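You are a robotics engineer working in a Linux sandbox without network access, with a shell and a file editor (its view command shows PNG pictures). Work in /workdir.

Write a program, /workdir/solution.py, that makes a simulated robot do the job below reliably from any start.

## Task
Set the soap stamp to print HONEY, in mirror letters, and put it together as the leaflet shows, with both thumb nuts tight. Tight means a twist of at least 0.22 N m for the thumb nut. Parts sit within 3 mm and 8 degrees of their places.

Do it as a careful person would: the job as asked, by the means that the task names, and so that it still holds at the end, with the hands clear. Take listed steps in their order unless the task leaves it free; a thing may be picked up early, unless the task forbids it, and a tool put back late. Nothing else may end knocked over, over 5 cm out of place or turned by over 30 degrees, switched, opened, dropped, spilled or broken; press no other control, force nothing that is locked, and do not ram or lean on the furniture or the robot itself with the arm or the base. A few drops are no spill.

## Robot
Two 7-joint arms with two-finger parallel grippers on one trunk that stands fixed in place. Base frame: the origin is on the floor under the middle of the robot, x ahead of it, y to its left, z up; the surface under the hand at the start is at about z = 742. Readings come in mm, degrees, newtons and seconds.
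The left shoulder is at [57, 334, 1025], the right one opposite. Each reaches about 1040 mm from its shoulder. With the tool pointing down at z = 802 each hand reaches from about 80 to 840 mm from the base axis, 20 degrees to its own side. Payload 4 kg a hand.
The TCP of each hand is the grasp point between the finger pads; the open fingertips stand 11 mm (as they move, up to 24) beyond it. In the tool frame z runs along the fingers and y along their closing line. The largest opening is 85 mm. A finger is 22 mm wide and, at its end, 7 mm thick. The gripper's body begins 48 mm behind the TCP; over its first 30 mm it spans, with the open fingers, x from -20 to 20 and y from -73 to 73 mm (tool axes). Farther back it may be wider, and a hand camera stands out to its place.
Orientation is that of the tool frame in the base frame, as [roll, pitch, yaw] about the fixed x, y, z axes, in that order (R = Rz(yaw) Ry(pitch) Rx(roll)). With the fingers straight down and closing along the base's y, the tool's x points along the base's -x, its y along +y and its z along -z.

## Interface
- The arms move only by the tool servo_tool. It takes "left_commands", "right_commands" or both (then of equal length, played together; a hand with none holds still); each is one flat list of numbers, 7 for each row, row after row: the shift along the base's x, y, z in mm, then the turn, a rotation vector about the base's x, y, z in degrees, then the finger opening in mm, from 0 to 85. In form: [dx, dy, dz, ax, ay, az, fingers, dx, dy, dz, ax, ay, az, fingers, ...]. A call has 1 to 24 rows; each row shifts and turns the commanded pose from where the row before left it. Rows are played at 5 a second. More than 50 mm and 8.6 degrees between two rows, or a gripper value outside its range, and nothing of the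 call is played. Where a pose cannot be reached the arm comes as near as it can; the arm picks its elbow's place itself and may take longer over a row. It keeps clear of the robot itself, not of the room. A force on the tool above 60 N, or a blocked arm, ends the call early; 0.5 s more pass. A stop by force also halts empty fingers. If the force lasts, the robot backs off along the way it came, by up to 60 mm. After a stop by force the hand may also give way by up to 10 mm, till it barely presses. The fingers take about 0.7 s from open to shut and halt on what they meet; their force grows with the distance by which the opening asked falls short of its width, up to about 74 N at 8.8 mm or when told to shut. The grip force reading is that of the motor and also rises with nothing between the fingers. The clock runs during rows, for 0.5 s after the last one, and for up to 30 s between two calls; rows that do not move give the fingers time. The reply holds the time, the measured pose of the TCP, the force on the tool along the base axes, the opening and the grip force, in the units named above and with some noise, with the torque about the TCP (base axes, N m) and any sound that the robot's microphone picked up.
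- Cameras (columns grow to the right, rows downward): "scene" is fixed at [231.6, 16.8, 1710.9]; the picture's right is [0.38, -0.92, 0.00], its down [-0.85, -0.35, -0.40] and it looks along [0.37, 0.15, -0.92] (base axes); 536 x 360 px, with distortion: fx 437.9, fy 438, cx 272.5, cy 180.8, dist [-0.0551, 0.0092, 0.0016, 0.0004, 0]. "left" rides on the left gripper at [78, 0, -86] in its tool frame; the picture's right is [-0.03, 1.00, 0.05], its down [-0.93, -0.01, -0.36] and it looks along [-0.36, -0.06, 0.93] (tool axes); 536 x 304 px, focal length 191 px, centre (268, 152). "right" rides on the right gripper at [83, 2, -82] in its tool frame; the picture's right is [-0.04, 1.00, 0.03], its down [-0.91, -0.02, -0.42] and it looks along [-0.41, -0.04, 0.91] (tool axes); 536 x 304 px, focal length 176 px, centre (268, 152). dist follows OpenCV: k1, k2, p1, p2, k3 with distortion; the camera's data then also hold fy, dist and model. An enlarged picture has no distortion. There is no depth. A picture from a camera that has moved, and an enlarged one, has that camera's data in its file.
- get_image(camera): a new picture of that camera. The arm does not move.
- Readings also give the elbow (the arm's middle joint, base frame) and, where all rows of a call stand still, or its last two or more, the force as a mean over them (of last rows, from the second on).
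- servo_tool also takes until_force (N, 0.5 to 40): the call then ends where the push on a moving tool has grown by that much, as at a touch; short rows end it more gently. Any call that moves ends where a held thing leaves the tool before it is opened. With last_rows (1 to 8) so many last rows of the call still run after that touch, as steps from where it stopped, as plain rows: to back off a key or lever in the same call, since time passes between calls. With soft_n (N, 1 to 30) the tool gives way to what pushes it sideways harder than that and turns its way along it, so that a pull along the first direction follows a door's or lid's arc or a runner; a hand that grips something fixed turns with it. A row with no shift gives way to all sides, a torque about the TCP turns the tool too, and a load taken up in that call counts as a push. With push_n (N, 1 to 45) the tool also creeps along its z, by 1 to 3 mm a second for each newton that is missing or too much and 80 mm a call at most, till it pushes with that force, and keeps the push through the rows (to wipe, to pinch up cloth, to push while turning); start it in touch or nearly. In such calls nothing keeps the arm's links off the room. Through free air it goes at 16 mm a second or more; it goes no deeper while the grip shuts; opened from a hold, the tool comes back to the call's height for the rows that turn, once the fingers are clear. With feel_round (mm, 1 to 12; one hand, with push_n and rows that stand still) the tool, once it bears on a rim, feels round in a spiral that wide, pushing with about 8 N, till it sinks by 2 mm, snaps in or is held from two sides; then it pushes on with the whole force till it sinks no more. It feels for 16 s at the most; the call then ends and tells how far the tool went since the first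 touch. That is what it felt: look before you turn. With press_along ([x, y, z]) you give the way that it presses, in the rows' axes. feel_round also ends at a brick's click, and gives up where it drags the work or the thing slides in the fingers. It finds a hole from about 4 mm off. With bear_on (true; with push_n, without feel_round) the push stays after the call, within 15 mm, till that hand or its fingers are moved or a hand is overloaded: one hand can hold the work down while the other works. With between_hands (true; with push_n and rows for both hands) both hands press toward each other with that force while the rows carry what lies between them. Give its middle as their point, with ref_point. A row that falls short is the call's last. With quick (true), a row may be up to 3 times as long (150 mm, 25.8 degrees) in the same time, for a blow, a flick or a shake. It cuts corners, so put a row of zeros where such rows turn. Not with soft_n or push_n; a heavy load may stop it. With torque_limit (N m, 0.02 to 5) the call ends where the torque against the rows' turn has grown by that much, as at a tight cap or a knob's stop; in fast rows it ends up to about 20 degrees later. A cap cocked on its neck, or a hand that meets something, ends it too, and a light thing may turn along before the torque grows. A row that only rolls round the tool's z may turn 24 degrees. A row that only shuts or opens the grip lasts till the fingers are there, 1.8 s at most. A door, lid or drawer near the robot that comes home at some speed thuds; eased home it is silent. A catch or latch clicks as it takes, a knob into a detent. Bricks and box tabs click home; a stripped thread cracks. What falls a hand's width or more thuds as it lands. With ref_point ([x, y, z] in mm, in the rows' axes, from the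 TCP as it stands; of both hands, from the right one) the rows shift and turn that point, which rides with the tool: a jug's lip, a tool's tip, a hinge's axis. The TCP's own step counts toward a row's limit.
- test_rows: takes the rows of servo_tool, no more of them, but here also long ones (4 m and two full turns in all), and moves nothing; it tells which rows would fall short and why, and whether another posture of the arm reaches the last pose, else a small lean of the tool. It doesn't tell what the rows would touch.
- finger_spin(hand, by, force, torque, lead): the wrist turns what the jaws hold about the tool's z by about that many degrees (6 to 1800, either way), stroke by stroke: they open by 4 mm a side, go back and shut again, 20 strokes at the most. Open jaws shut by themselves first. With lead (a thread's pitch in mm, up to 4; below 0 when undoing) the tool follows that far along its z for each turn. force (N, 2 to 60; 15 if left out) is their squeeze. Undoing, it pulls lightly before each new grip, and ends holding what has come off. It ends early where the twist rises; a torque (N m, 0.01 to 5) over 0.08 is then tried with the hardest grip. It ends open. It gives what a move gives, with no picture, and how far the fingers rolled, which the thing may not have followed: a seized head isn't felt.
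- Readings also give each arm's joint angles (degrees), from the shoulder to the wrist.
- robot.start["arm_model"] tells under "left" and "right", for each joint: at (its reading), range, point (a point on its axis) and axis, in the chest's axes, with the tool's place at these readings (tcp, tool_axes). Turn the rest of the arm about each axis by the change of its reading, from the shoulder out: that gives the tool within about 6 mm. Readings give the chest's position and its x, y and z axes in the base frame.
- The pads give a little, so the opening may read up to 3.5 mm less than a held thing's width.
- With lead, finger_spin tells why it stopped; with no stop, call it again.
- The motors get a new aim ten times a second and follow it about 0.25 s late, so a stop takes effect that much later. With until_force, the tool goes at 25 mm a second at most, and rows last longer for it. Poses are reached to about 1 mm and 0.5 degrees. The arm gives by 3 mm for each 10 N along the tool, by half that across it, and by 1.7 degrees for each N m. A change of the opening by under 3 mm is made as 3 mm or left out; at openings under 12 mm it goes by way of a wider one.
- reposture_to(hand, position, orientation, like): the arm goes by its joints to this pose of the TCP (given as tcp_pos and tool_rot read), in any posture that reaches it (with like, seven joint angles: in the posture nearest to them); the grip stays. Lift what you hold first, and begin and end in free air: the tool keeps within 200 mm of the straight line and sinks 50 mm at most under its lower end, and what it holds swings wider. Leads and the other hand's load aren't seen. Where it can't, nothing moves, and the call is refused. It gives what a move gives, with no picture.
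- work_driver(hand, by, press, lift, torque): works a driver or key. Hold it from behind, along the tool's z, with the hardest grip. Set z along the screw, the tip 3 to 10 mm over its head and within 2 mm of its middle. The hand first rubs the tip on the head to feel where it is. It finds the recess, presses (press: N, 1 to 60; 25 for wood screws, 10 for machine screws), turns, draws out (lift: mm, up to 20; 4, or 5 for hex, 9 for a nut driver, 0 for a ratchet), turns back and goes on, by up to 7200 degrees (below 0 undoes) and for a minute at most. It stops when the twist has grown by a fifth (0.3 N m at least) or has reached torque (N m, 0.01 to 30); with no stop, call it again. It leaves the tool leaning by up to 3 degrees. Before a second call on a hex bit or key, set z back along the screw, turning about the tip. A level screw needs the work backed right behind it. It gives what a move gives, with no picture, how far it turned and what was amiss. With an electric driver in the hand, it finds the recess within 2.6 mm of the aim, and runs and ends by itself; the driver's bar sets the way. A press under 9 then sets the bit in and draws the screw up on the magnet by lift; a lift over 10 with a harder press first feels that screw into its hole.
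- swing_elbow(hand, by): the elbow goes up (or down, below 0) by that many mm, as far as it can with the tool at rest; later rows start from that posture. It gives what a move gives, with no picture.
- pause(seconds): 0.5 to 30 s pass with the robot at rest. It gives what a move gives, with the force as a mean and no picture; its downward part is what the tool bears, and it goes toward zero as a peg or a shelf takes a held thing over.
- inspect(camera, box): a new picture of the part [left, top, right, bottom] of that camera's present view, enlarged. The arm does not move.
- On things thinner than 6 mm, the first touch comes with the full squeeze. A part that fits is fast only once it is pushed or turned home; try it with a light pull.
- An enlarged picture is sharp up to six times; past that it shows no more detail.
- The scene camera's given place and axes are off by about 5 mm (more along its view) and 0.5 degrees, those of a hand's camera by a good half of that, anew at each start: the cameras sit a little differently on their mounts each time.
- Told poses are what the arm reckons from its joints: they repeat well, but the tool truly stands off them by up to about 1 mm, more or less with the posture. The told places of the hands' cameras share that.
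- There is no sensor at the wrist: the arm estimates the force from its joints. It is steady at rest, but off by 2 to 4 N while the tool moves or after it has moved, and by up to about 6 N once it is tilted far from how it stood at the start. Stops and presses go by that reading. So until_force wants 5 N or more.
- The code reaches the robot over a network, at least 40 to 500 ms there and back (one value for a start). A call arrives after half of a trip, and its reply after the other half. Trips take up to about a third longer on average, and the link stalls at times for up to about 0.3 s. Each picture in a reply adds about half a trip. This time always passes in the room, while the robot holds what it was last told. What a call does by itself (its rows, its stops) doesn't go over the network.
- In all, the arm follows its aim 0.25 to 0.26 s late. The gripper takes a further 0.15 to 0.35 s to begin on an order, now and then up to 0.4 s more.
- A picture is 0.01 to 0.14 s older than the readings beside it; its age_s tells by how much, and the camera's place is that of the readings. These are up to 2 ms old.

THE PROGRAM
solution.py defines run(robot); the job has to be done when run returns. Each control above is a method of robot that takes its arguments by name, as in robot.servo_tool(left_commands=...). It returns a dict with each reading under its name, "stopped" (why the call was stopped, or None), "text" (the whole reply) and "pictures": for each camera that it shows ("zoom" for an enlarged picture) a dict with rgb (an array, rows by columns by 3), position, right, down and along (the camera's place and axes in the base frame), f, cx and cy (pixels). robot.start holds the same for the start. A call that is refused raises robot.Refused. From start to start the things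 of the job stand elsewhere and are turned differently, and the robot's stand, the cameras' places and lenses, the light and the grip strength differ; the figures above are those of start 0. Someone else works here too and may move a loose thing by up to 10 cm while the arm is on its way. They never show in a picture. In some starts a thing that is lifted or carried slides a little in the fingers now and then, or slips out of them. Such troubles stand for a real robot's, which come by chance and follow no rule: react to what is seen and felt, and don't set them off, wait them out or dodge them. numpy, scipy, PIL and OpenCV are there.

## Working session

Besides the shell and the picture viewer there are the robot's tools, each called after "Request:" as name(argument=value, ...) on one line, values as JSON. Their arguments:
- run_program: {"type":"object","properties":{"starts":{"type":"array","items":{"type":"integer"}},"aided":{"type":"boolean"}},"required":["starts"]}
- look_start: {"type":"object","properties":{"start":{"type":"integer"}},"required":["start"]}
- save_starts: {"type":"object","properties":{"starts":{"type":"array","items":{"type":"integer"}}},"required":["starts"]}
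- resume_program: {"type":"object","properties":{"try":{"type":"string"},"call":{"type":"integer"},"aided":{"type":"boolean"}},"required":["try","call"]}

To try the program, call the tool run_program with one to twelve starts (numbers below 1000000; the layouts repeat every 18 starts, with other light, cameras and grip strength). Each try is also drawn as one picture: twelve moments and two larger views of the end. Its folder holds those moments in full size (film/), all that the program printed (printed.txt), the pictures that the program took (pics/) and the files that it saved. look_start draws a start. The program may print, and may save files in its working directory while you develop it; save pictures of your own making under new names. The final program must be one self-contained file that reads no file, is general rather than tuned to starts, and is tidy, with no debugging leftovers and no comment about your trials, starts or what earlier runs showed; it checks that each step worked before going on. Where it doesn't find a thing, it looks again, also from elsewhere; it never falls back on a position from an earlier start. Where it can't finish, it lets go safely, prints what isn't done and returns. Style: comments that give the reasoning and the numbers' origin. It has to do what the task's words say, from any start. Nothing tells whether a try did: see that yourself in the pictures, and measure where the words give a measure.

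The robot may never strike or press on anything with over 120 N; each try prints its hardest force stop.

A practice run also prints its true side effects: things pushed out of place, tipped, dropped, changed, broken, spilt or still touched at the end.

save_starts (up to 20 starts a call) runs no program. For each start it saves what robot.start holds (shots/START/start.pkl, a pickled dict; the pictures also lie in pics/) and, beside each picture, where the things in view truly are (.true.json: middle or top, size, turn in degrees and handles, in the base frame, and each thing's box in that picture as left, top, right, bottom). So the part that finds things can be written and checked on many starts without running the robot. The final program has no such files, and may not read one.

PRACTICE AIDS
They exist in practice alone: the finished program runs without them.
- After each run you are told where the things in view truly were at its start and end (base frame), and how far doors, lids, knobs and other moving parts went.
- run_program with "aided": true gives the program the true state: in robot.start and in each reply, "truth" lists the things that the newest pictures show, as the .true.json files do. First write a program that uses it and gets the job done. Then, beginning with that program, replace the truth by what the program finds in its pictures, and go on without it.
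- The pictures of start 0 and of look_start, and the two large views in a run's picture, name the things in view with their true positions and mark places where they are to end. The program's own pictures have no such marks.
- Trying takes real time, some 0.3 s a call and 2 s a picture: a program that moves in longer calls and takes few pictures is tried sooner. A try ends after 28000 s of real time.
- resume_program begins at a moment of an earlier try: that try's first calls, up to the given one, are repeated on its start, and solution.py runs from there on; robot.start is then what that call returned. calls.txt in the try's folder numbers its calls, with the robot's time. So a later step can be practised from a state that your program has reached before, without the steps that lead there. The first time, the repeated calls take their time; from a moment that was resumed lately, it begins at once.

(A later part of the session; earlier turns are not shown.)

```bash
cd /workdir && cat src/60_planning.py
```

```text
# ---------------------------------------------------------------------------
# Choosing the hand and the grip, and any stops on the table that are needed
# to stand a part up, to take it another way or to pass it to the other hand
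# ---------------------------------------------------------------------------

PLAY = 8  # the fingers open this much wider than a part, to take it and to let it go
CARRY = 95  # a part is carried this high over the table, which clears the studs by 30 mm

# across: the closing line; spot: what the fingers aim at; depths: how far their tips go past it, best first;
# tilts: about the closing line; offsets: of the fingers along their width; cost: how poor a hold it is.
Hold = collections.namedtuple("Hold", "across width spot depths tilts offsets cost")
ANY_TILT, SLIGHT_TILT = range(-180, 180, 15), (0, -7, 7, -15, 15, -30, 30)
HOLDS = {
    # A finger is wider than a block: set 4.7 mm aside, it stays 2 mm clear of the next block in the row.
    BLOCK: [Hold(Y, 16, (0, 0, 27), (4.8, 3, 1), SLIGHT_TILT, (0, -4.7, 4.7), 0),
            Hold(Y, 22, (0, 0, 16), (3, -1, -3), ANY_TILT, (0,), 0),
            Hold(X, 14, (0, 0, 16), (3, -1), ANY_TILT, (0,), 0.3),
            Hold(Z, 35, (0, 0, 17.5), (3, -1), range(-180, 180, 30), (0,), 2)],
    SPACER: [Hold(Y, 20, (0, 0, 6.5), (3.5, 1, -2.5), ANY_TILT, (0, -5, 5), 0),
             Hold(Z, 13, (0, 0, 6.5), (4, 0), range(-180, 180, 30), (0, -5, 5), 1)],
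    CLAMP: [Hold(Y, 50, (0, 0, 3), (6, 1.5), SLIGHT_TILT, (0, -25, 25), 0)],
    GUIDE: [Hold(Y, 36, (-13, 0, 6), (3, 0, -1.5), ANY_TILT, (0,), 0),
            Hold(X, 48, (-12, 0, 6), (3, -1), ANY_TILT, (0,), 1),
            Hold(Z, 11, (-12, 0, 5.5), (3,), ANY_TILT, (0,), 1)],
    NUT: [Hold(Y - 0.268 * X, 29, (0, 0, 10.5), (2.5, 0, -2.5), ANY_TILT, (0,), 0),
          Hold(Z, 16, (0, 0, 8), (6,), range(-180, 180, 30), (0,), 1)],
}
Grasp = collections.namedtuple("Grasp", "T width cost")  # T: the tool's pose in the part's frame
Transfer = collections.namedtuple("Transfer", "arm part grasp target final")


@functools.cache
def hand_points(opening):
    """Points on the hand, in the tool's frame, and the room that each is to keep."""
    parts = [(pad, 0.4) for pad in fingers(PAD, pose(), opening)] + [(k, 1.5) for k in fingers(KNUCKLE, pose(), opening)]
    clouds = [(carry(part.T, np.r_[part.shape.skin[:, 0], part.shape.edges[::2, 0]]), room)
              for part, room in parts + [(Thing(PALM, pose()), 4)]]
    return np.vstack([points for points, _ in clouds]), np.concatenate([np.full(len(p), room) for p, room in clouds])


def clearance(T, openings, things, table=-np.inf):
    """The room (up to 10 mm) that the hand at T has to spare from the things and the table."""
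    least = 10
    for opening in openings:
        points, room = hand_points(round(opening, 1))
        points = carry(T, points)
        least = min(least, (points[:, 2] - room).min() - table - 0.8)
        for thing in things:
            corners = thing.corners()
            near = ((points > corners.min(0) - 14) & (points < corners.max(0) + 14)).all(1)
            if near.any():
                least = min(least, (thing.gap(points[near]) - room[near]).min())
    return least


@functools.cache
def grasps_of(shape, size):
    grasps = []
    for hold in HOLDS[shape]:
        down = -X if hold.across @ Z else -Z
        straight = frame(np.multiply(hold.spot, size), np.cross(hold.across, down), down)
        width = hold.width * size
        for tilt, flip, offset, depth in itertools.product(hold.tilts, (0, 180), hold.offsets, hold.depths):
            T = straight @ turned(Y * tilt) @ turned(Z * flip) @ pose([offset, 0, depth * size - fingertip(width)])
            if clearance(T, [width + 2], [Thing(shape, pose(), size)]) > 0.3:
                cost = hold.cost + 0.2 * (hold.depths[0] - depth) + 0.03 * abs(offset)
                grasps.append(Grasp(T, width, cost))
    return grasps


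def alike(thing):
    """The thing at all poses in which it is the same."""
    period = 360 if thing.letter in tuple("EYKL") else KINDS[thing.shape].period
    ends = [thing.T] + [thing.at(pose(2 * SPACER.middle, X * 180))] * (thing.shape is SPACER)
    return [thing.moved(T @ turned(Z * turn)) for T in ends for turn in range(0, 360, period)]


def set_aside(part, spot, ups):
    """The part in all ways that it could be put down at the spot."""
    return [part.moved(resting(part.shape, part.size, up, yaw, spot).T) for up in ups for yaw in range(0, 360, 30)]


def plan_transfer(arms, part, goals, obstacles, spot, upright=False):
    """The first of the cheapest series of transfers that brings the part to one of the goals.

    spot is free table for stops on the way; upright demands a vertical tool at the goal.
    """
    grasps = grasps_of(part.shape, part.size)
    starts = alike(part)
    ups = {BLOCK: [Z, X, -X, Y, -Y], SPACER: [Z], CLAMP: [Z], GUIDE: [Z, Y, -Y, X], NUT: [Z, X + 0.268 * Y]}[part.shape]
    places = starts + goals + set_aside(part, spot, ups)
    ends = len(starts) + len(goals)
    tools = np.array([place.T for place in places])[:, None] @ np.array([grasp.T for grasp in grasps])
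    aloft = raised(tools, np.array([[spot[2] + CARRY - place.bottom()] for place in places]))
    tilt = np.degrees(np.arccos(np.clip(-tools[..., 2, 2], -1, 1)))
    allowed = (tilt < 62) & (abs(tools[..., 2, 1]) < 0.55)
    if upright:
        allowed[len(starts):ends] &= tilt[len(starts):ends] < 2

    # cost[place, arm, grasp]. Obstacles take long to check, so that is done only for what is about to be chosen.
    cost = np.full((len(places), len(arms), len(grasps)), np.inf)
    for a, arm in enumerate(arms):
        joints, spare = arm.posture(aloft[allowed], tools[allowed])
        far = norm(tools[allowed][:, :2, 3] - arm.shoulder[:2], axis=1)
        effort = (15 - spare) / 10 + ramp(far, 550, 800) + tilt[allowed] / 40 + abs(joints[:, 6]) / 400
        cost[:, a][allowed] = np.where(spare > 0, effort, np.inf)
    cost += [grasp.cost for grasp in grasps]
    checked = set()
    while True:
        still_to_go = np.full(len(places), np.inf)
        still_to_go[len(starts):ends] = 0
        for _ in range(4):
            onward = (cost + still_to_go[:, None, None])[len(starts):]
            totals = cost + onward.min(0) + 6  # a transfer more weighs as much as several awkward grips
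            still_to_go = np.minimum(still_to_go, totals.min((1, 2)))
        here, series = still_to_go[:len(starts)].argmin(), []
        if still_to_go[here] == np.inf:
            raise Setback(f"no hand can take the {named(part)} to its place")
        while still_to_go[here] > 0:
            a, g = np.unravel_index(totals[here].argmin(), cost.shape[1:])
            there = len(starts) + onward[:, a, g].argmin()
            series.append((here, there, a, g))
            here = there
        unchecked = {(place, g) for *pair, _, g in series for place in pair} - checked
        if not unchecked:
            here, there, a, g = series[0]
            return Transfer(arms[a], places[here], grasps[g], places[there], there < ends)
        for place, g in unchecked:
            room = clearance(tools[place, g], [grasps[g].width - 2, grasps[g].width + PLAY], obstacles, spot[2])
            cost[place, :, g] += ramp(room, 3, 0) if room > 0 else np.inf
        checked |= unchecked
```

```bash
cd /workdir && cat src/10_geometry.py src/20_shapes.py
```

```text
import collections
import copy
import functools
import itertools

import cv2
import numpy as np
from numpy.linalg import inv, norm
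from scipy import ndimage, stats
from scipy.spatial import ConvexHull, distance
from scipy.spatial.transform import Rotation

# ---------------------------------------------------------------------------
# Poses (4 x 4 matrices; mm and degrees)
# ---------------------------------------------------------------------------

X, Y, Z = np.eye(3)


def pose(shift=(0, 0, 0), turn=(0, 0, 0)):
    """Pose from a position and a rotation vector."""
    T = np.eye(4)
    T[:3, :3] = cv2.Rodrigues(np.radians(np.array(turn, float)))[0]
    T[:3, 3] = shift
    return T


def turned(turn):
    return pose(turn=turn)


def frame(origin, x, z):
    """Pose with the given z axis, and its x axis as near to x as can be."""
    T = pose(origin)
    y = unit(np.cross(z, x))
    T[:3, :3] = np.c_[np.cross(y, unit(z)), y, unit(z)]
    return T


def unit(v):
    return v / (norm(v, axis=-1, keepdims=True) + 1e-12)


def carry(T, points):
    return np.asarray(points, float) @ T[:3, :3].T + T[:3, 3]


def step_between(a, b):
    """Shift and turn (base axes) that lead from pose a to pose b."""
    turn = Rotation.from_matrix(b[:3, :3] @ a[:3, :3].T).as_rotvec(degrees=True)
    return np.r_[b[:3, 3] - a[:3, 3], turn]


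def stepped(T, step):
    """Pose T after a shift and a turn about its own origin (base axes)."""
    out = turned(step[3:6]) @ T
    out[:3, 3] = T[:3, 3] + step[:3]
    return out


def raised(T, height):
    """A pose, or an array of them, moved straight up."""
    T = T.copy()
    T[..., 2, 3] += height
    return T


def angle(a, b):
    return np.degrees(np.arccos(np.clip(unit(a) @ unit(b), -1, 1)))


def heading(v):
    return np.degrees(np.arctan2(v[1], v[0]))


def wrap(degrees):
    return (degrees + 180) % 360 - 180


def fingers_down(position, yaw):
    """Tool pose; at yaw 0 the hand's camera is on the robot's side."""
    return pose(position, Z * yaw) @ turned(Y * 180)


# ---------------------------------------------------------------------------
# Shapes. All measures were taken from enlarged pictures, for a base 200 mm
# long; the kit's actual size is one common factor, found anew on the base.
# ---------------------------------------------------------------------------

COLOURS = 6
BLACK, BRASS, RED, BLUE, GREY, NOT_WOOD = range(COLOURS)


def ring(x, radius, z, corners=24):
    a = np.arange(corners) * 2 * np.pi / corners
    return np.c_[x + radius * np.cos(a), radius * np.sin(a), np.full(corners, z)]


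def oblong(x, half_x, half_y, z):
    return np.array([[-1, -1, 0], [1, -1, 0], [1, 1, 0], [-1, 1, 0]]) * [half_x, half_y, 0] + [x, 0, z]


def box(xs, ys, zs, chamfer=0):
    """Corners of a box; a single number n stands for the span from -n to n."""
    corners = np.array(list(itertools.product(*[(-s, s) if np.isscalar(s) else s for s in (xs, ys, zs)])))
    inward = np.sign(corners.mean(0) - corners) * chamfer
    return np.unique(np.vstack([corners + inward * (1 - axis) for axis in (X, Y, Z)]), axis=0)


def drum(x, radius, bottom, top, chamfer=0, corners=24):
    levels = {(radius - chamfer, bottom), (radius, bottom + chamfer), (radius, top - chamfer), (radius - chamfer, top)}
    return np.vstack([ring(x, r, z, corners) for r, z in sorted(levels)])


def dotted(a, b, spacing):
    count = max(1, round(norm(b - a) / spacing))
    return a + np.outer((np.arange(count) + 0.5) / count, b - a)


class Shape:
    """Convex solids (colour, corners) and marks (polygons, such as the rims of holes).

    edges: rows of point, direction and the normals of the two faces that meet there.
    skin: rows of point and normal, evenly spread over the solids; colours goes with it.
    """

    def __init__(self, solids, marks=(), spacing=1.5):
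        self.corners = np.vstack([corners for _, corners in solids])
        self.middle = (self.corners.min(0) + self.corners.max(0)) / 2
        self.radius = norm(self.corners - self.middle, axis=1).max()
        self.planes, edges, skin = [], [], {}
        for colour, corners in solids:
            hull = ConvexHull(corners)
            normals = hull.equations[:, :3]
            self.planes.append(np.unique(hull.equations.round(5), axis=0))
            for i, triangle in enumerate([] if colour is None else corners[hull.simplices]):
                for k, j in enumerate(hull.neighbors[i]):
                    a, b = np.delete(triangle, k, axis=0)
                    if j > i and normals[i] @ normals[j] < 0.999:
                        edges += [(p, unit(b - a), normals[i], normals[j]) for p in dotted(a, b, spacing)]
                for end in dotted(*triangle[1:], spacing):
                    for p in dotted(triangle[0], end, spacing):
                        skin[tuple(p // (2 * spacing))] = (p, normals[i]), colour
        for mark in marks:
            for a, b in zip(mark, np.roll(mark, 1, axis=0)):
                edges += [(p, unit(b - a), Z, -Z) for p in dotted(a, b, spacing)]
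        self.edges = np.array(edges)
        self.skin, self.colours = map(np.array, zip(*skin.values()))


STUD_X, STUD_TOP, POCKET_PITCH, BASE_TOP = 74, 60, 15, 20
STUD_TIPS = [ring(x, 3, STUD_TOP) for x in (-STUD_X, STUD_X)]
STUDS = [(GREY, np.r_[drum(tip[:, 0].mean(), 3.9, BASE_TOP - 2, STUD_TOP - 2), tip]) for tip in STUD_TIPS]
POCKETS = [oblong(i * POCKET_PITCH, 6.25 - c, 8.25 - c, BASE_TOP - c) for i in range(-2, 3) for c in (0, 1)]
BASE = Shape([(GREY, box(100, 40, (0, BASE_TOP), 1))] + STUDS, POCKETS, 2)
BASE_DETAILS = Shape(STUDS, POCKETS + STUD_TIPS, 1.2)  # truer to fit than the outline, whose chamfer is hard to see
BLOCK = Shape([(BRASS, box(5, 7, (0, 9), 0.5)), (BRASS, box(7, 11, (8, 21), 0.8)),
               (BLACK, box(6.5, 8, (20, 33), 0.5)), (None, box(5.2, 6.9, (32, 35)))],
              [oblong(0, 6.5, 8, 21), oblong(0, 6.2, 7.7, 33)])
SPACER = Shape([(BLACK, drum(0, 10, 0, 13, 0.5))], [ring(0, 5, z) for z in (0, 13)])
CLAMP = Shape([(GREY, box(95, 25, (0, 6), 0.5))]
              + [(GREY, box((46 * i, 90 * i), (18.3 * j, 24.6 * j), (5, 11), 0.5)) for i in (-1, 1) for j in (-1, 1)],
              [mark for z in (0, 6) for mark in (oblong(0, 38.9, 9.5, z), ring(-STUD_X, 5, z), ring(STUD_X, 5, z))], 2)
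GUIDE = Shape([(RED, box((-36, 12), 18, (0, 11.5), 0.5)), (RED, box((-36, -30), 18, (0, 20), 0.5))],
              [ring(0, 5, z) for z in (0, 11.5)])
NUT = Shape([(BRASS, drum(0, 15, 5, 16, 0.5, corners=12)), (BRASS, drum(0, 9, 0, 6))],
            [ring(0, 4.3, z) for z in (0, 16)])
FITTINGS_BOARD = Shape([(BLUE, box(112, 117.5, (0, 8)))]
                       + [(BLUE, box((53 * i, 63 * i), (30, 90), (7, 20))) for i in (-1, 1)], spacing=4)
TYPE_BOARD = Shape([(BLUE, box(90, 85, (0, 8))), (BLUE, box(86, 77, (7, 16)))], spacing=4)
LEAFLET = Shape([(NOT_WOOD, carry(pose(Z * 4, Y * -60), box((0, 308), 215, (-4, 0)))),
                 (None, box((2, 205), 212, (0, 2)))], spacing=8)


# Centre lines of the mirrored letters, as seen from above with the block's y pointing up the page.
# On the block they span 8 x 11.4 mm, and the strokes are 2.6 mm wide.
STROKES = {
    "H": [[(-1, -1), (-1, 1)], [(1, -1), (1, 1)], [(-1, 0), (1, 0)]],
    "O": [[(np.cos(a), np.sin(a)) for a in np.linspace(0, 2 * np.pi, 17)]],
    "N": [[(1, -1), (1, 1), (-1, -1), (-1, 1)]],
    "E": [[(-1, 1), (1, 1), (1, -1), (-1, -1)], [(1, 0), (-0.6, 0)]],
    "Y": [[(-1, 1), (0, 0), (1, 1)], [(0, 0), (0, -1)]],
    "K": [[(1, -1), (1, 1)], [(-1, 1), (1, 0), (-1, -1)]],
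    "L": [[(1, 1), (1, -1), (-1, -1)]],
}


def strokes(letter):
    return [pair for line in STROKES[letter]
            for pair in itertools.pairwise(np.array([(4 * x, 5.7 * y, 35) for x, y in line]))]


def from_strokes(letter, points):
    """How far each point is from the letter's centre lines."""
    ink = np.vstack([dotted(a, b, 0.3) for a, b in strokes(letter)])
    return distance.cdist(points[:, :2], ink[:, :2]).min(1)


@functools.cache
def lettered_edges(letter):
    sides = np.array([(p + side * np.cross(Z, unit(b - a)), unit(b - a), Z, -Z)
                      for a, b in strokes(letter) for p in dotted(a, b, 1.5) for side in (-1.3, 1.3)])
    return np.r_[BLOCK.edges, sides[from_strokes(letter, sides[:, 0]) > 1.2]]


class Thing:
    """A shape at a pose."""

    def __init__(self, shape, T, size=1.0):
        self.shape, self.T, self.size = shape, T, size
        self.letter, self.score = None, 0.0

    def moved(self, T):
        other = copy.copy(self)
        other.T = T
        return other

    def edges(self):
        return lettered_edges(self.letter) if self.letter else self.shape.edges

    def placing(self):
        return self.T * [self.size, self.size, self.size, 1]

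    def at(self, local):
        """The pose of a frame that is given in the shape's own measures."""
        return pose(carry(self.placing(), local[:3, 3]) - carry(self.T, local[:3, 3])) @ self.T @ local

    def corners(self):
        return carry(self.placing(), self.shape.corners)

    def middle(self):
        return carry(self.placing(), self.shape.middle)

    def bottom(self):
        return self.corners()[:, 2].min()

    def gap(self, points):
        """About how far each point lies outside the thing (below 0: inside)."""
        local = carry(inv(self.placing()), points)
        return np.min([(local @ p[:, :3].T + p[:, 3]).max(-1) for p in self.shape.planes], axis=0) * self.size

    def struck(self, points, eye):
        """Where the eye's line to each point first meets the thing: from 0 (at the point, or nowhere) to 1."""
        back = inv(self.placing())
        points, eye = carry(back, points), carry(back, eye)
        first = np.zeros(len(points))
        for p in self.shape.planes:
            closing = p[:, :3] @ (eye - points).T + 1e-9
            crossing = -(p[:, :3] @ points.T + p[:, 3:] + 0.05) / closing
            enters = np.where(closing < 0, crossing, 0).max(0, initial=0)
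            leaves = np.where(closing > 0, crossing, 1).min(0, initial=1)
            first = np.maximum(first, leaves * (enters < leaves))
        return first

    def hides(self, points, eye):
        return self.struck(points, eye) > 0


def pad_layer(inner, outer):
    """A slice of the finger pad: 21.8 x 37.4 mm, the tip's corners rounded by 4.7."""
    bow = [(6.21 + 4.7 * np.cos(a), 4.7 * np.sin(a) - 4.7) for a in np.linspace(0, np.pi / 2, 6)]
    return np.array([(side * x, y, z) for x, z in bow + [(10.91, -37.35)] for side in (-1, 1) for y in (inner, outer)])


# A finger's origin is at the tip of its gripping face; its y points outward.
PAD = Shape([(BLACK, pad_layer(-0.08, 1.49)), (GREY, pad_layer(0, 6.55))], spacing=1.2)
KNUCKLE = Shape([(BLACK, box(7.5, (6, 13.5), (-40, -6))), (BLACK, box(15, (2, 22), (-50, -36))),
                 (BLACK, box(20, (2, 33), (-62, -44)))], spacing=3)
PALM = Shape([(BLACK, box(20, 68, (-100, -48))), (BLACK, drum(0, 38, -170, -99, corners=12)),
              (BLACK, box((-55, -30), 16, (-118, -80))), (GREY, box((0, 78), 44, (-161, -137))),
              (BLACK, box((58, 102), 20, (-116, -77), 6)), (GREY, drum(0, 48, -350, -170, corners=12))], spacing=6)


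def fingertip(opening):
    """How far the tips stand beyond the TCP: each finger swings on a link 57.5 mm long."""
    return np.sqrt(57.49 ** 2 - (opening / 2 - 5.7) ** 2) - 33.4


def fingers(shape, T, opening):
    return [Thing(shape, T @ turned(Z * turn) @ pose([0, opening / 2, fingertip(opening)])) for turn in (0, 180)]
```

```bash
cd /workdir && cat src/30_vision.py
```

```text
# ---------------------------------------------------------------------------
# Seeing: shapes are searched for in the hand cameras' pictures by their edges
# and colours, and then fitted to the edges.
# ---------------------------------------------------------------------------

DIRECTIONS = 8
UNSEEN = 255


def logs(rgb):
    """Log brightness, so that contrast does not depend on exposure; the 20 keeps the grain of dark areas down."""
    return np.log(rgb.astype(np.float32) + 20)


def join_tiles(tiles):
    """One picture from rows of tiles. Each tile has its own exposure, which is evened out along the seams."""
    rows, columns = len(tiles), len(tiles[0])
    pick = np.eye(rows * columns).reshape(rows, columns, -1)
    links, jumps = [np.ones(rows * columns)], [np.zeros(3)]
    for i, j in np.ndindex(rows, columns):
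        for axis, (k, m) in enumerate(((i + 1, j), (i, j + 1))):
            if k < rows and m < columns:
                links.append(pick[k, m] - pick[i, j])
                ratio = (tiles[i][j].take(-1, axis) + 1.0) / (tiles[k][m].take(0, axis) + 1.0)
                jumps.append(stats.trim_mean(np.log(ratio), 0.25))
    gains = np.exp(np.linalg.lstsq(np.array(links), np.array(jumps), rcond=None)[0]).reshape(rows, columns, 3)
    return np.vstack([np.hstack([np.float32(t * g) for t, g in zip(*row)]) for row in zip(tiles, gains)])


def tints(image):
    """Warmth (log of red to blue) and redness (log of red to green)."""
    red, green, blue = np.moveaxis(np.log(np.exp(image) - 16), -1, 0)
    return red - blue, red - green


def ramp(value, zero, one):
    return np.clip((value - zero) / (one - zero), 0, 1)


def colour_layers(image, wood_warmth, wood_redness, blue_warmth):
    """How much each pixel looks black, brass, red, blue, grey, and any of these.

    Judging against the table and the blue boards takes out a camera's colour
    cast: bare metal and paper lie a bit under halfway from the one to the other.
    """
    warmth, redness = tints(image)
    cold = (warmth - wood_warmth) / (blue_warmth - wood_warmth)
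    light = image.max(2)
    black = ramp(light - np.percentile(light[::4, ::4], 65), -0.4, -0.75)
    red = ramp(redness - wood_redness - 0.2 * (warmth - wood_warmth), 0.2, 0.35)
    brass = ramp(warmth - wood_warmth - 0.2 * black, 0.05, 0.3) * (1 - red)
    blue = ramp(cold, 0.62, 0.8)
    grey = ramp(cold, 0.17, 0.33) * (1 - blue) * (1 - black)
    layers = [black * (1 - brass - red) * (1 - blue), brass, red, blue, grey]
    return layers + [np.minimum(sum(layers), 1)]


class View:
    """A picture, with the pose of the hand that took it."""

    def __init__(self, arm, rgb, focal, centre):
        self.arm, self.tool, self.opening = arm, arm.T, arm.width
        self.focal, self.centre = focal, np.array(centre) - 0.5
        self.image = logs(cv2.GaussianBlur(rgb, (0, 0), 0.7))
        self.layers = {}
        self.hand = fingers(PAD, arm.T, arm.width) + fingers(KNUCKLE, arm.T, arm.width)

    def camera(self):
        return self.tool @ self.arm.mount

    def eye(self):
        return self.camera()[:3, 3]

    def pixels(self, rays):
        return rays[..., :2] / np.maximum(rays[..., 2:], 1) * self.focal + self.centre

    def project(self, points):
        return self.pixels(carry(inv(self.camera()), points))

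    def unhidden(self, points, things):
        eye = self.eye()
        sight = unit(points - eye)
        clear = np.ones(len(points), bool)
        for thing in things:
            middle = thing.middle() - eye
            near = clear & (middle @ middle - (sight @ middle) ** 2 < (thing.shape.radius * thing.size) ** 2)
            if near.any():
                clear[near] = ~thing.hides(points[near], eye)
        return clear

    def beside(self, points, things):
        """Which points have none of the things before or behind them."""
        return self.unhidden(3 * points - 2 * self.eye(), things)

    def shows(self, points, things=()):
        """Which points are in the picture and hidden neither by the fingers nor by one of the things."""
        pixels = self.project(points)
        shown = ((pixels > 4) & (pixels < np.array(self.image.shape[1::-1]) - 5)).all(1)
        shown[shown] = self.unhidden(points[shown], [*self.hand, *things])
        return shown

    def outline(self, thing):
        """Points and directions (in the shape's measures) of the thing's outline and marks."""
        edges = thing.edges()
        to_eye = carry(inv(thing.placing()), self.eye()) - edges[:, 0]
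        edges = edges[(to_eye * edges[:, 2]).sum(1) * (to_eye * edges[:, 3]).sum(1) < 0]
        edges = edges[~thing.hides(carry(thing.placing(), edges[:, 0]), self.eye())]
        return edges[:, 0], edges[:, 1], unit(edges[:, 2] + edges[:, 3])

    def cues(self, shrink):
        """Per pixel of the shrunk picture, from 0 to 100: the colours, then edges in eight directions."""
        if shrink not in self.layers:
            image = cv2.resize(self.image, None, fx=1 / shrink, fy=1 / shrink, interpolation=cv2.INTER_AREA)
            across, down = (cv2.Sobel(image, -1, *order) / 8 for order in ((1, 0), (0, 1)))
            xx, xy, yy = (across * across).sum(2), (across * down).sum(2), (down * down).sum(2) + 1e-9
            # Only narrow ridges of slope count: shadows are broad, and wood grain is faint.
            strength = ramp(cv2.morphologyEx(np.sqrt(xx + yy), cv2.MORPH_TOPHAT, np.ones((3, 3))), 0.01, 0.04)
            layers = colour_layers(image, *self.arm.palette)
            for a in np.arange(DIRECTIONS) * np.pi / DIRECTIONS:
                c, s = float(np.cos(a)), float(np.sin(a))
                layers.append(strength * ((s * s * xx - 2 * s * c * xy + c * c * yy) / (xx + yy)) ** 4)
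            covered = np.pad(np.zeros(np.array(xx.shape) - 2, np.uint8), 1, constant_values=UNSEEN)
            for part in self.hand:
                hull = cv2.convexHull(np.int32(self.project(part.corners()) / shrink))
                cv2.fillConvexPoly(covered, hull, UNSEEN)
            self.layers[shrink] = np.stack([np.uint8(100 * layer) | covered for layer in layers])
        return self.layers[shrink]

    def evidence(self, thing, others, shifts, step):
        """For each shift of the thing, the sums and counts of three cues: its edges, its colours on it, and round it."""
        placing = inv(self.camera()) @ thing.placing()
        points, directions, outward = self.outline(thing)
        run = self.pixels(carry(placing, points + directions)) - self.pixels(carry(placing, points))
        slants = COLOURS + np.round(np.arctan2(run[:, 1], run[:, 0]) / np.pi * DIRECTIONS).astype(int) % DIRECTIONS
        skin, normals = thing.shape.skin[:, 0], thing.shape.skin[:, 1]
        facing = (unit(inv(placing)[:3, 3] - skin) * normals).sum(1) > 0.35
        facing[facing] = ~thing.hides(carry(thing.placing(), skin[facing]), self.eye())
        halo = (points + 1.7 * step * outward)[::3]
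        akin = [other for other in [thing, *others] if other.shape.colours[0] == thing.shape.colours[0]]
        halo = halo[self.beside(carry(thing.placing(), halo), akin)]
        pixel = norm(thing.middle() - self.eye()) / self.focal
        shrink = 2 ** max(1, int(np.log2(step / pixel)))
        cues = self.cues(shrink)
        moves = np.float32(shifts @ self.camera()[:3, :3]).T
        result = []
        for spots, layer in ((points, slants), (skin[facing], thing.shape.colours[facing]), (halo, thing.shape.colours[:1])):
            stride = 1 + len(spots) // 100 * (len(shifts) > 300)  # a wide search makes do with fewer points
            spots, layer = spots[::stride], layer[::stride]
            x, y, z = np.float32(carry(placing, spots)).T[..., None] + moves[:, None]
            zoom = float(self.focal / shrink) / np.maximum(z, 1)
            left, top = np.float32((self.centre + 0.5) / shrink)
            where = (layer[:, None], np.int32(y * zoom + top), np.int32(x * zoom + left))
            values = cues.take(np.ravel_multi_index(where, cues.shape, mode="clip"))
            seen = (values != UNSEEN) & self.unhidden(carry(thing.placing(), spots), others)[:, None]
            result.append([(values * seen).sum(0) / 100, 0.85 * seen.sum(0) + 0.15 * len(spots)])
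        return np.array(result)

    def relief(self, blur):
        """How sharply the picture changes at each pixel; on shiny metal that outlasts a change of light."""
        slope = norm(np.dstack([cv2.Sobel(self.image, -1, *order) for order in ((1, 0), (0, 1))]), axis=2)
        return cv2.GaussianBlur(np.sqrt(slope), (0, 0), blur)

    def surface(self, thing):
        """A few thousand points, evenly spread over the thing as the picture shows it."""
        stride = max(2, int(thing.shape.radius / 8))
        pixels = grid(*[range(0, extent, stride) for extent in self.image.shape[1::-1]])
        behind = carry(self.camera(), 300 * np.c_[(pixels - self.centre) / self.focal, np.ones(len(pixels))])
        share = thing.struck(behind, self.eye())
        return (behind + share[:, None] * (self.eye() - behind))[share > 0]

    def match(self, placing, points, directions, reach):
        """Looks across each outline point for an edge, up to reach mm away (placing: shape to camera).

        Returns the points that have one, the normals of the planes through
        the camera and those edges, and the size of a pixel there.
        """
        rays = carry(placing, points)
        pixel = rays[:, 2].mean() / self.focal
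        at = self.pixels(rays)
        along = unit(self.pixels(carry(placing, points + directions)) - at)
        across = along[:, ::-1] * [1, -1]
        span = max(1.5, round(reach / pixel))
        offsets = np.arange(-span - 1, span + 1.1, 0.5)
        line = at[:, None] + offsets[:, None] * across[:, None]
        profile = np.mean([sample(self.image, line + k * along[:, None]) for k in (-1.5, 0, 1.5)], axis=0)
        slope = norm(profile[:, 2:] - profile[:, :-2], axis=2)
        before, peak, after = slope[:, :-2], slope[:, 1:-1], slope[:, 2:]
        offsets = offsets[2:-2] + 0.25 * (before - after) / np.minimum(before - 2 * peak + after, -1e-6)
        merit = (peak >= np.maximum(before, after)) * (peak > 0.04) * np.sqrt(peak) * np.exp(-(offsets / span) ** 2)
        found = merit.max(1) > 0
        at = at + np.take_along_axis(offsets, merit.argmax(1)[:, None], 1) * across - self.centre
        normals = np.cross(np.c_[at, np.full(len(at), self.focal)], np.c_[along, np.zeros(len(at))])
        return points[found], unit(normals[found]), pixel


def sample(image, pixels):
    return cv2.remap(image, pixels.astype(np.float32), None, cv2.INTER_LINEAR, borderMode=cv2.BORDER_REPLICATE)


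def adjust(sights, doubt, reaches, others=()):
    """Finds the unknowns x that lay the outlines on the pictures' edges (robust Gauss-Newton).

    sights(x) lists (view, camera pose, thing); doubt tells how far from 0 each unknown may be.
    """
    def placings(x):
        return np.array([inv(camera) @ thing.placing() for _, camera, thing in sights(x * doubt)])

    x, unknowns = np.zeros(len(doubt)), np.eye(len(doubt))
    for reach in reaches:
        start = placings(x)
        rates = np.stack([(placings(x + 1e-3 * e) - start) / 1e-3 for e in unknowns], axis=1)
        table = [np.zeros((0, len(x) + 2))]
        for (view, _, thing), placing, rate in zip(sights(x * doubt), start, rates):
            points, directions, _ = view.outline(thing)
            shown = view.shows(carry(thing.placing(), points), others)
            if shown.any():
                points, normals, pixel = view.match(placing, points[shown], directions[shown], reach)
                columns = [(carry(M, points) * normals).sum(1) for M in (placing, *rate)]
                table.append(np.column_stack([np.full(len(points), pixel), *columns]))
        table = np.vstack(table)
        noise, miss, slopes = 0.15 + table[:, 0], table[:, 1], table[:, 2:]
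        change = np.zeros(len(x))
        for softness in (1, 0.5, 0.3, 0.3):
            weights = 1 / (1 + ((miss + slopes @ change) / (softness * reach)) ** 2) / noise ** 2
            change = -np.linalg.solve(slopes.T * weights @ slopes + unknowns, slopes.T * weights @ miss + x)
        x += change
    return x * doubt


def nudged(thing, x):
    """The thing after a shift, a turn about its middle and a change of size."""
    middle = thing.middle()
    other = thing.moved(pose(middle + x[:3], x[3:6]) @ pose(-middle) @ thing.T)
    other.size += x[6]
    return other


def fit(thing, views, others=(), reaches=(2, 1.5, 1, 0.7, 0.5), rise=3, tilt=0, size=0):
    doubt = np.array([3, 3, rise, tilt, tilt, 5, size])
    x = adjust(lambda x: [(v, v.camera(), nudged(thing, x)) for v in views], doubt, reaches, others)
    return nudged(thing, x)


def follow_slide(part, first, view):
    """Where a part (posed in the tool's frame, as of the first view) now is between the fingers.

    It can only shift along the pads and turn on them. One camera is poor at
    depth, so a slide that does not go the way of gravity has to show clearly.
    """
    points = first.surface(part.moved(first.tool @ part.T))
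    points = points[first.shows(points)]
    local = np.float32(carry(inv(first.tool @ part.T), points))
    sight = unit((part.middle() - view.arm.mount[:3, 3]) * (1 - Y))
    ways = np.array([[*np.cross(sight, Y) / 2, 0, 0, 0, 0], [*sight * 3, 0, 0, 0, 0], [0, 0, 0, 0, 5, 0, 0]])
    best = np.zeros(7)
    rounds = [(grid(around(24, 1), around(3, 1), around(6, 1)), 5, 2)]
    rounds += [(grid(*[around(2, 1)] * 3) / n, 1, 1) for n in (2, 4, 4, 8, 16)]
    for tries, stride, blur in rounds:
        slides = best + tries @ ways
        placings = np.float32([inv(view.arm.mount) @ nudged(part, slide).T for slide in slides])
        rays = local[::stride] @ placings[:, :3, :3].swapaxes(1, 2) + placings[:, None, :3, 3]
        unlike = distance.cdist(sample(first.relief(blur), first.project(points[None, ::stride])),
                                sample(view.relief(blur), view.pixels(rays)), "correlation")[0]
        sideways = norm(slides[:, :3] @ view.tool[:2, :3].T, axis=1)
        best = slides[np.nanargmin(unlike + 0.03 * sideways + 0.003 * abs(slides[:, 4]))]
    return nudged(part, best)


def grid(*spans):
    return np.stack(np.meshgrid(*spans, indexing="ij"), -1).reshape(-1, len(spans)).astype(float)


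def around(reach, step):
    return np.arange(-round(reach / step), round(reach / step) + 1) * step


def likeness(thing, views, others, step, shifts=np.zeros((1, 3))):
    """How well the pictures bear the thing out, from 0 to 1, for each shift. Scant evidence counts for less."""
    total = sum((view.evidence(thing, others, shifts, step) for view in views), np.zeros((3, 2, len(shifts))))
    edges, inside, outside = total[:, 0] / (total[:, 1] + 1)
    return edges * (0.25 + 0.75 * inside) * (1 - 0.7 * outside)


def search(guesses, views, others, step, shifts):
    """The guesses, each at its best shift, best first."""
    scores = np.array([likeness(guess, views, others, step, shifts) for guess in guesses])
    return [guesses[i].moved(pose(shifts[scores[i].argmax()]) @ guesses[i].T) for i in np.argsort(-scores.max(1))]
```

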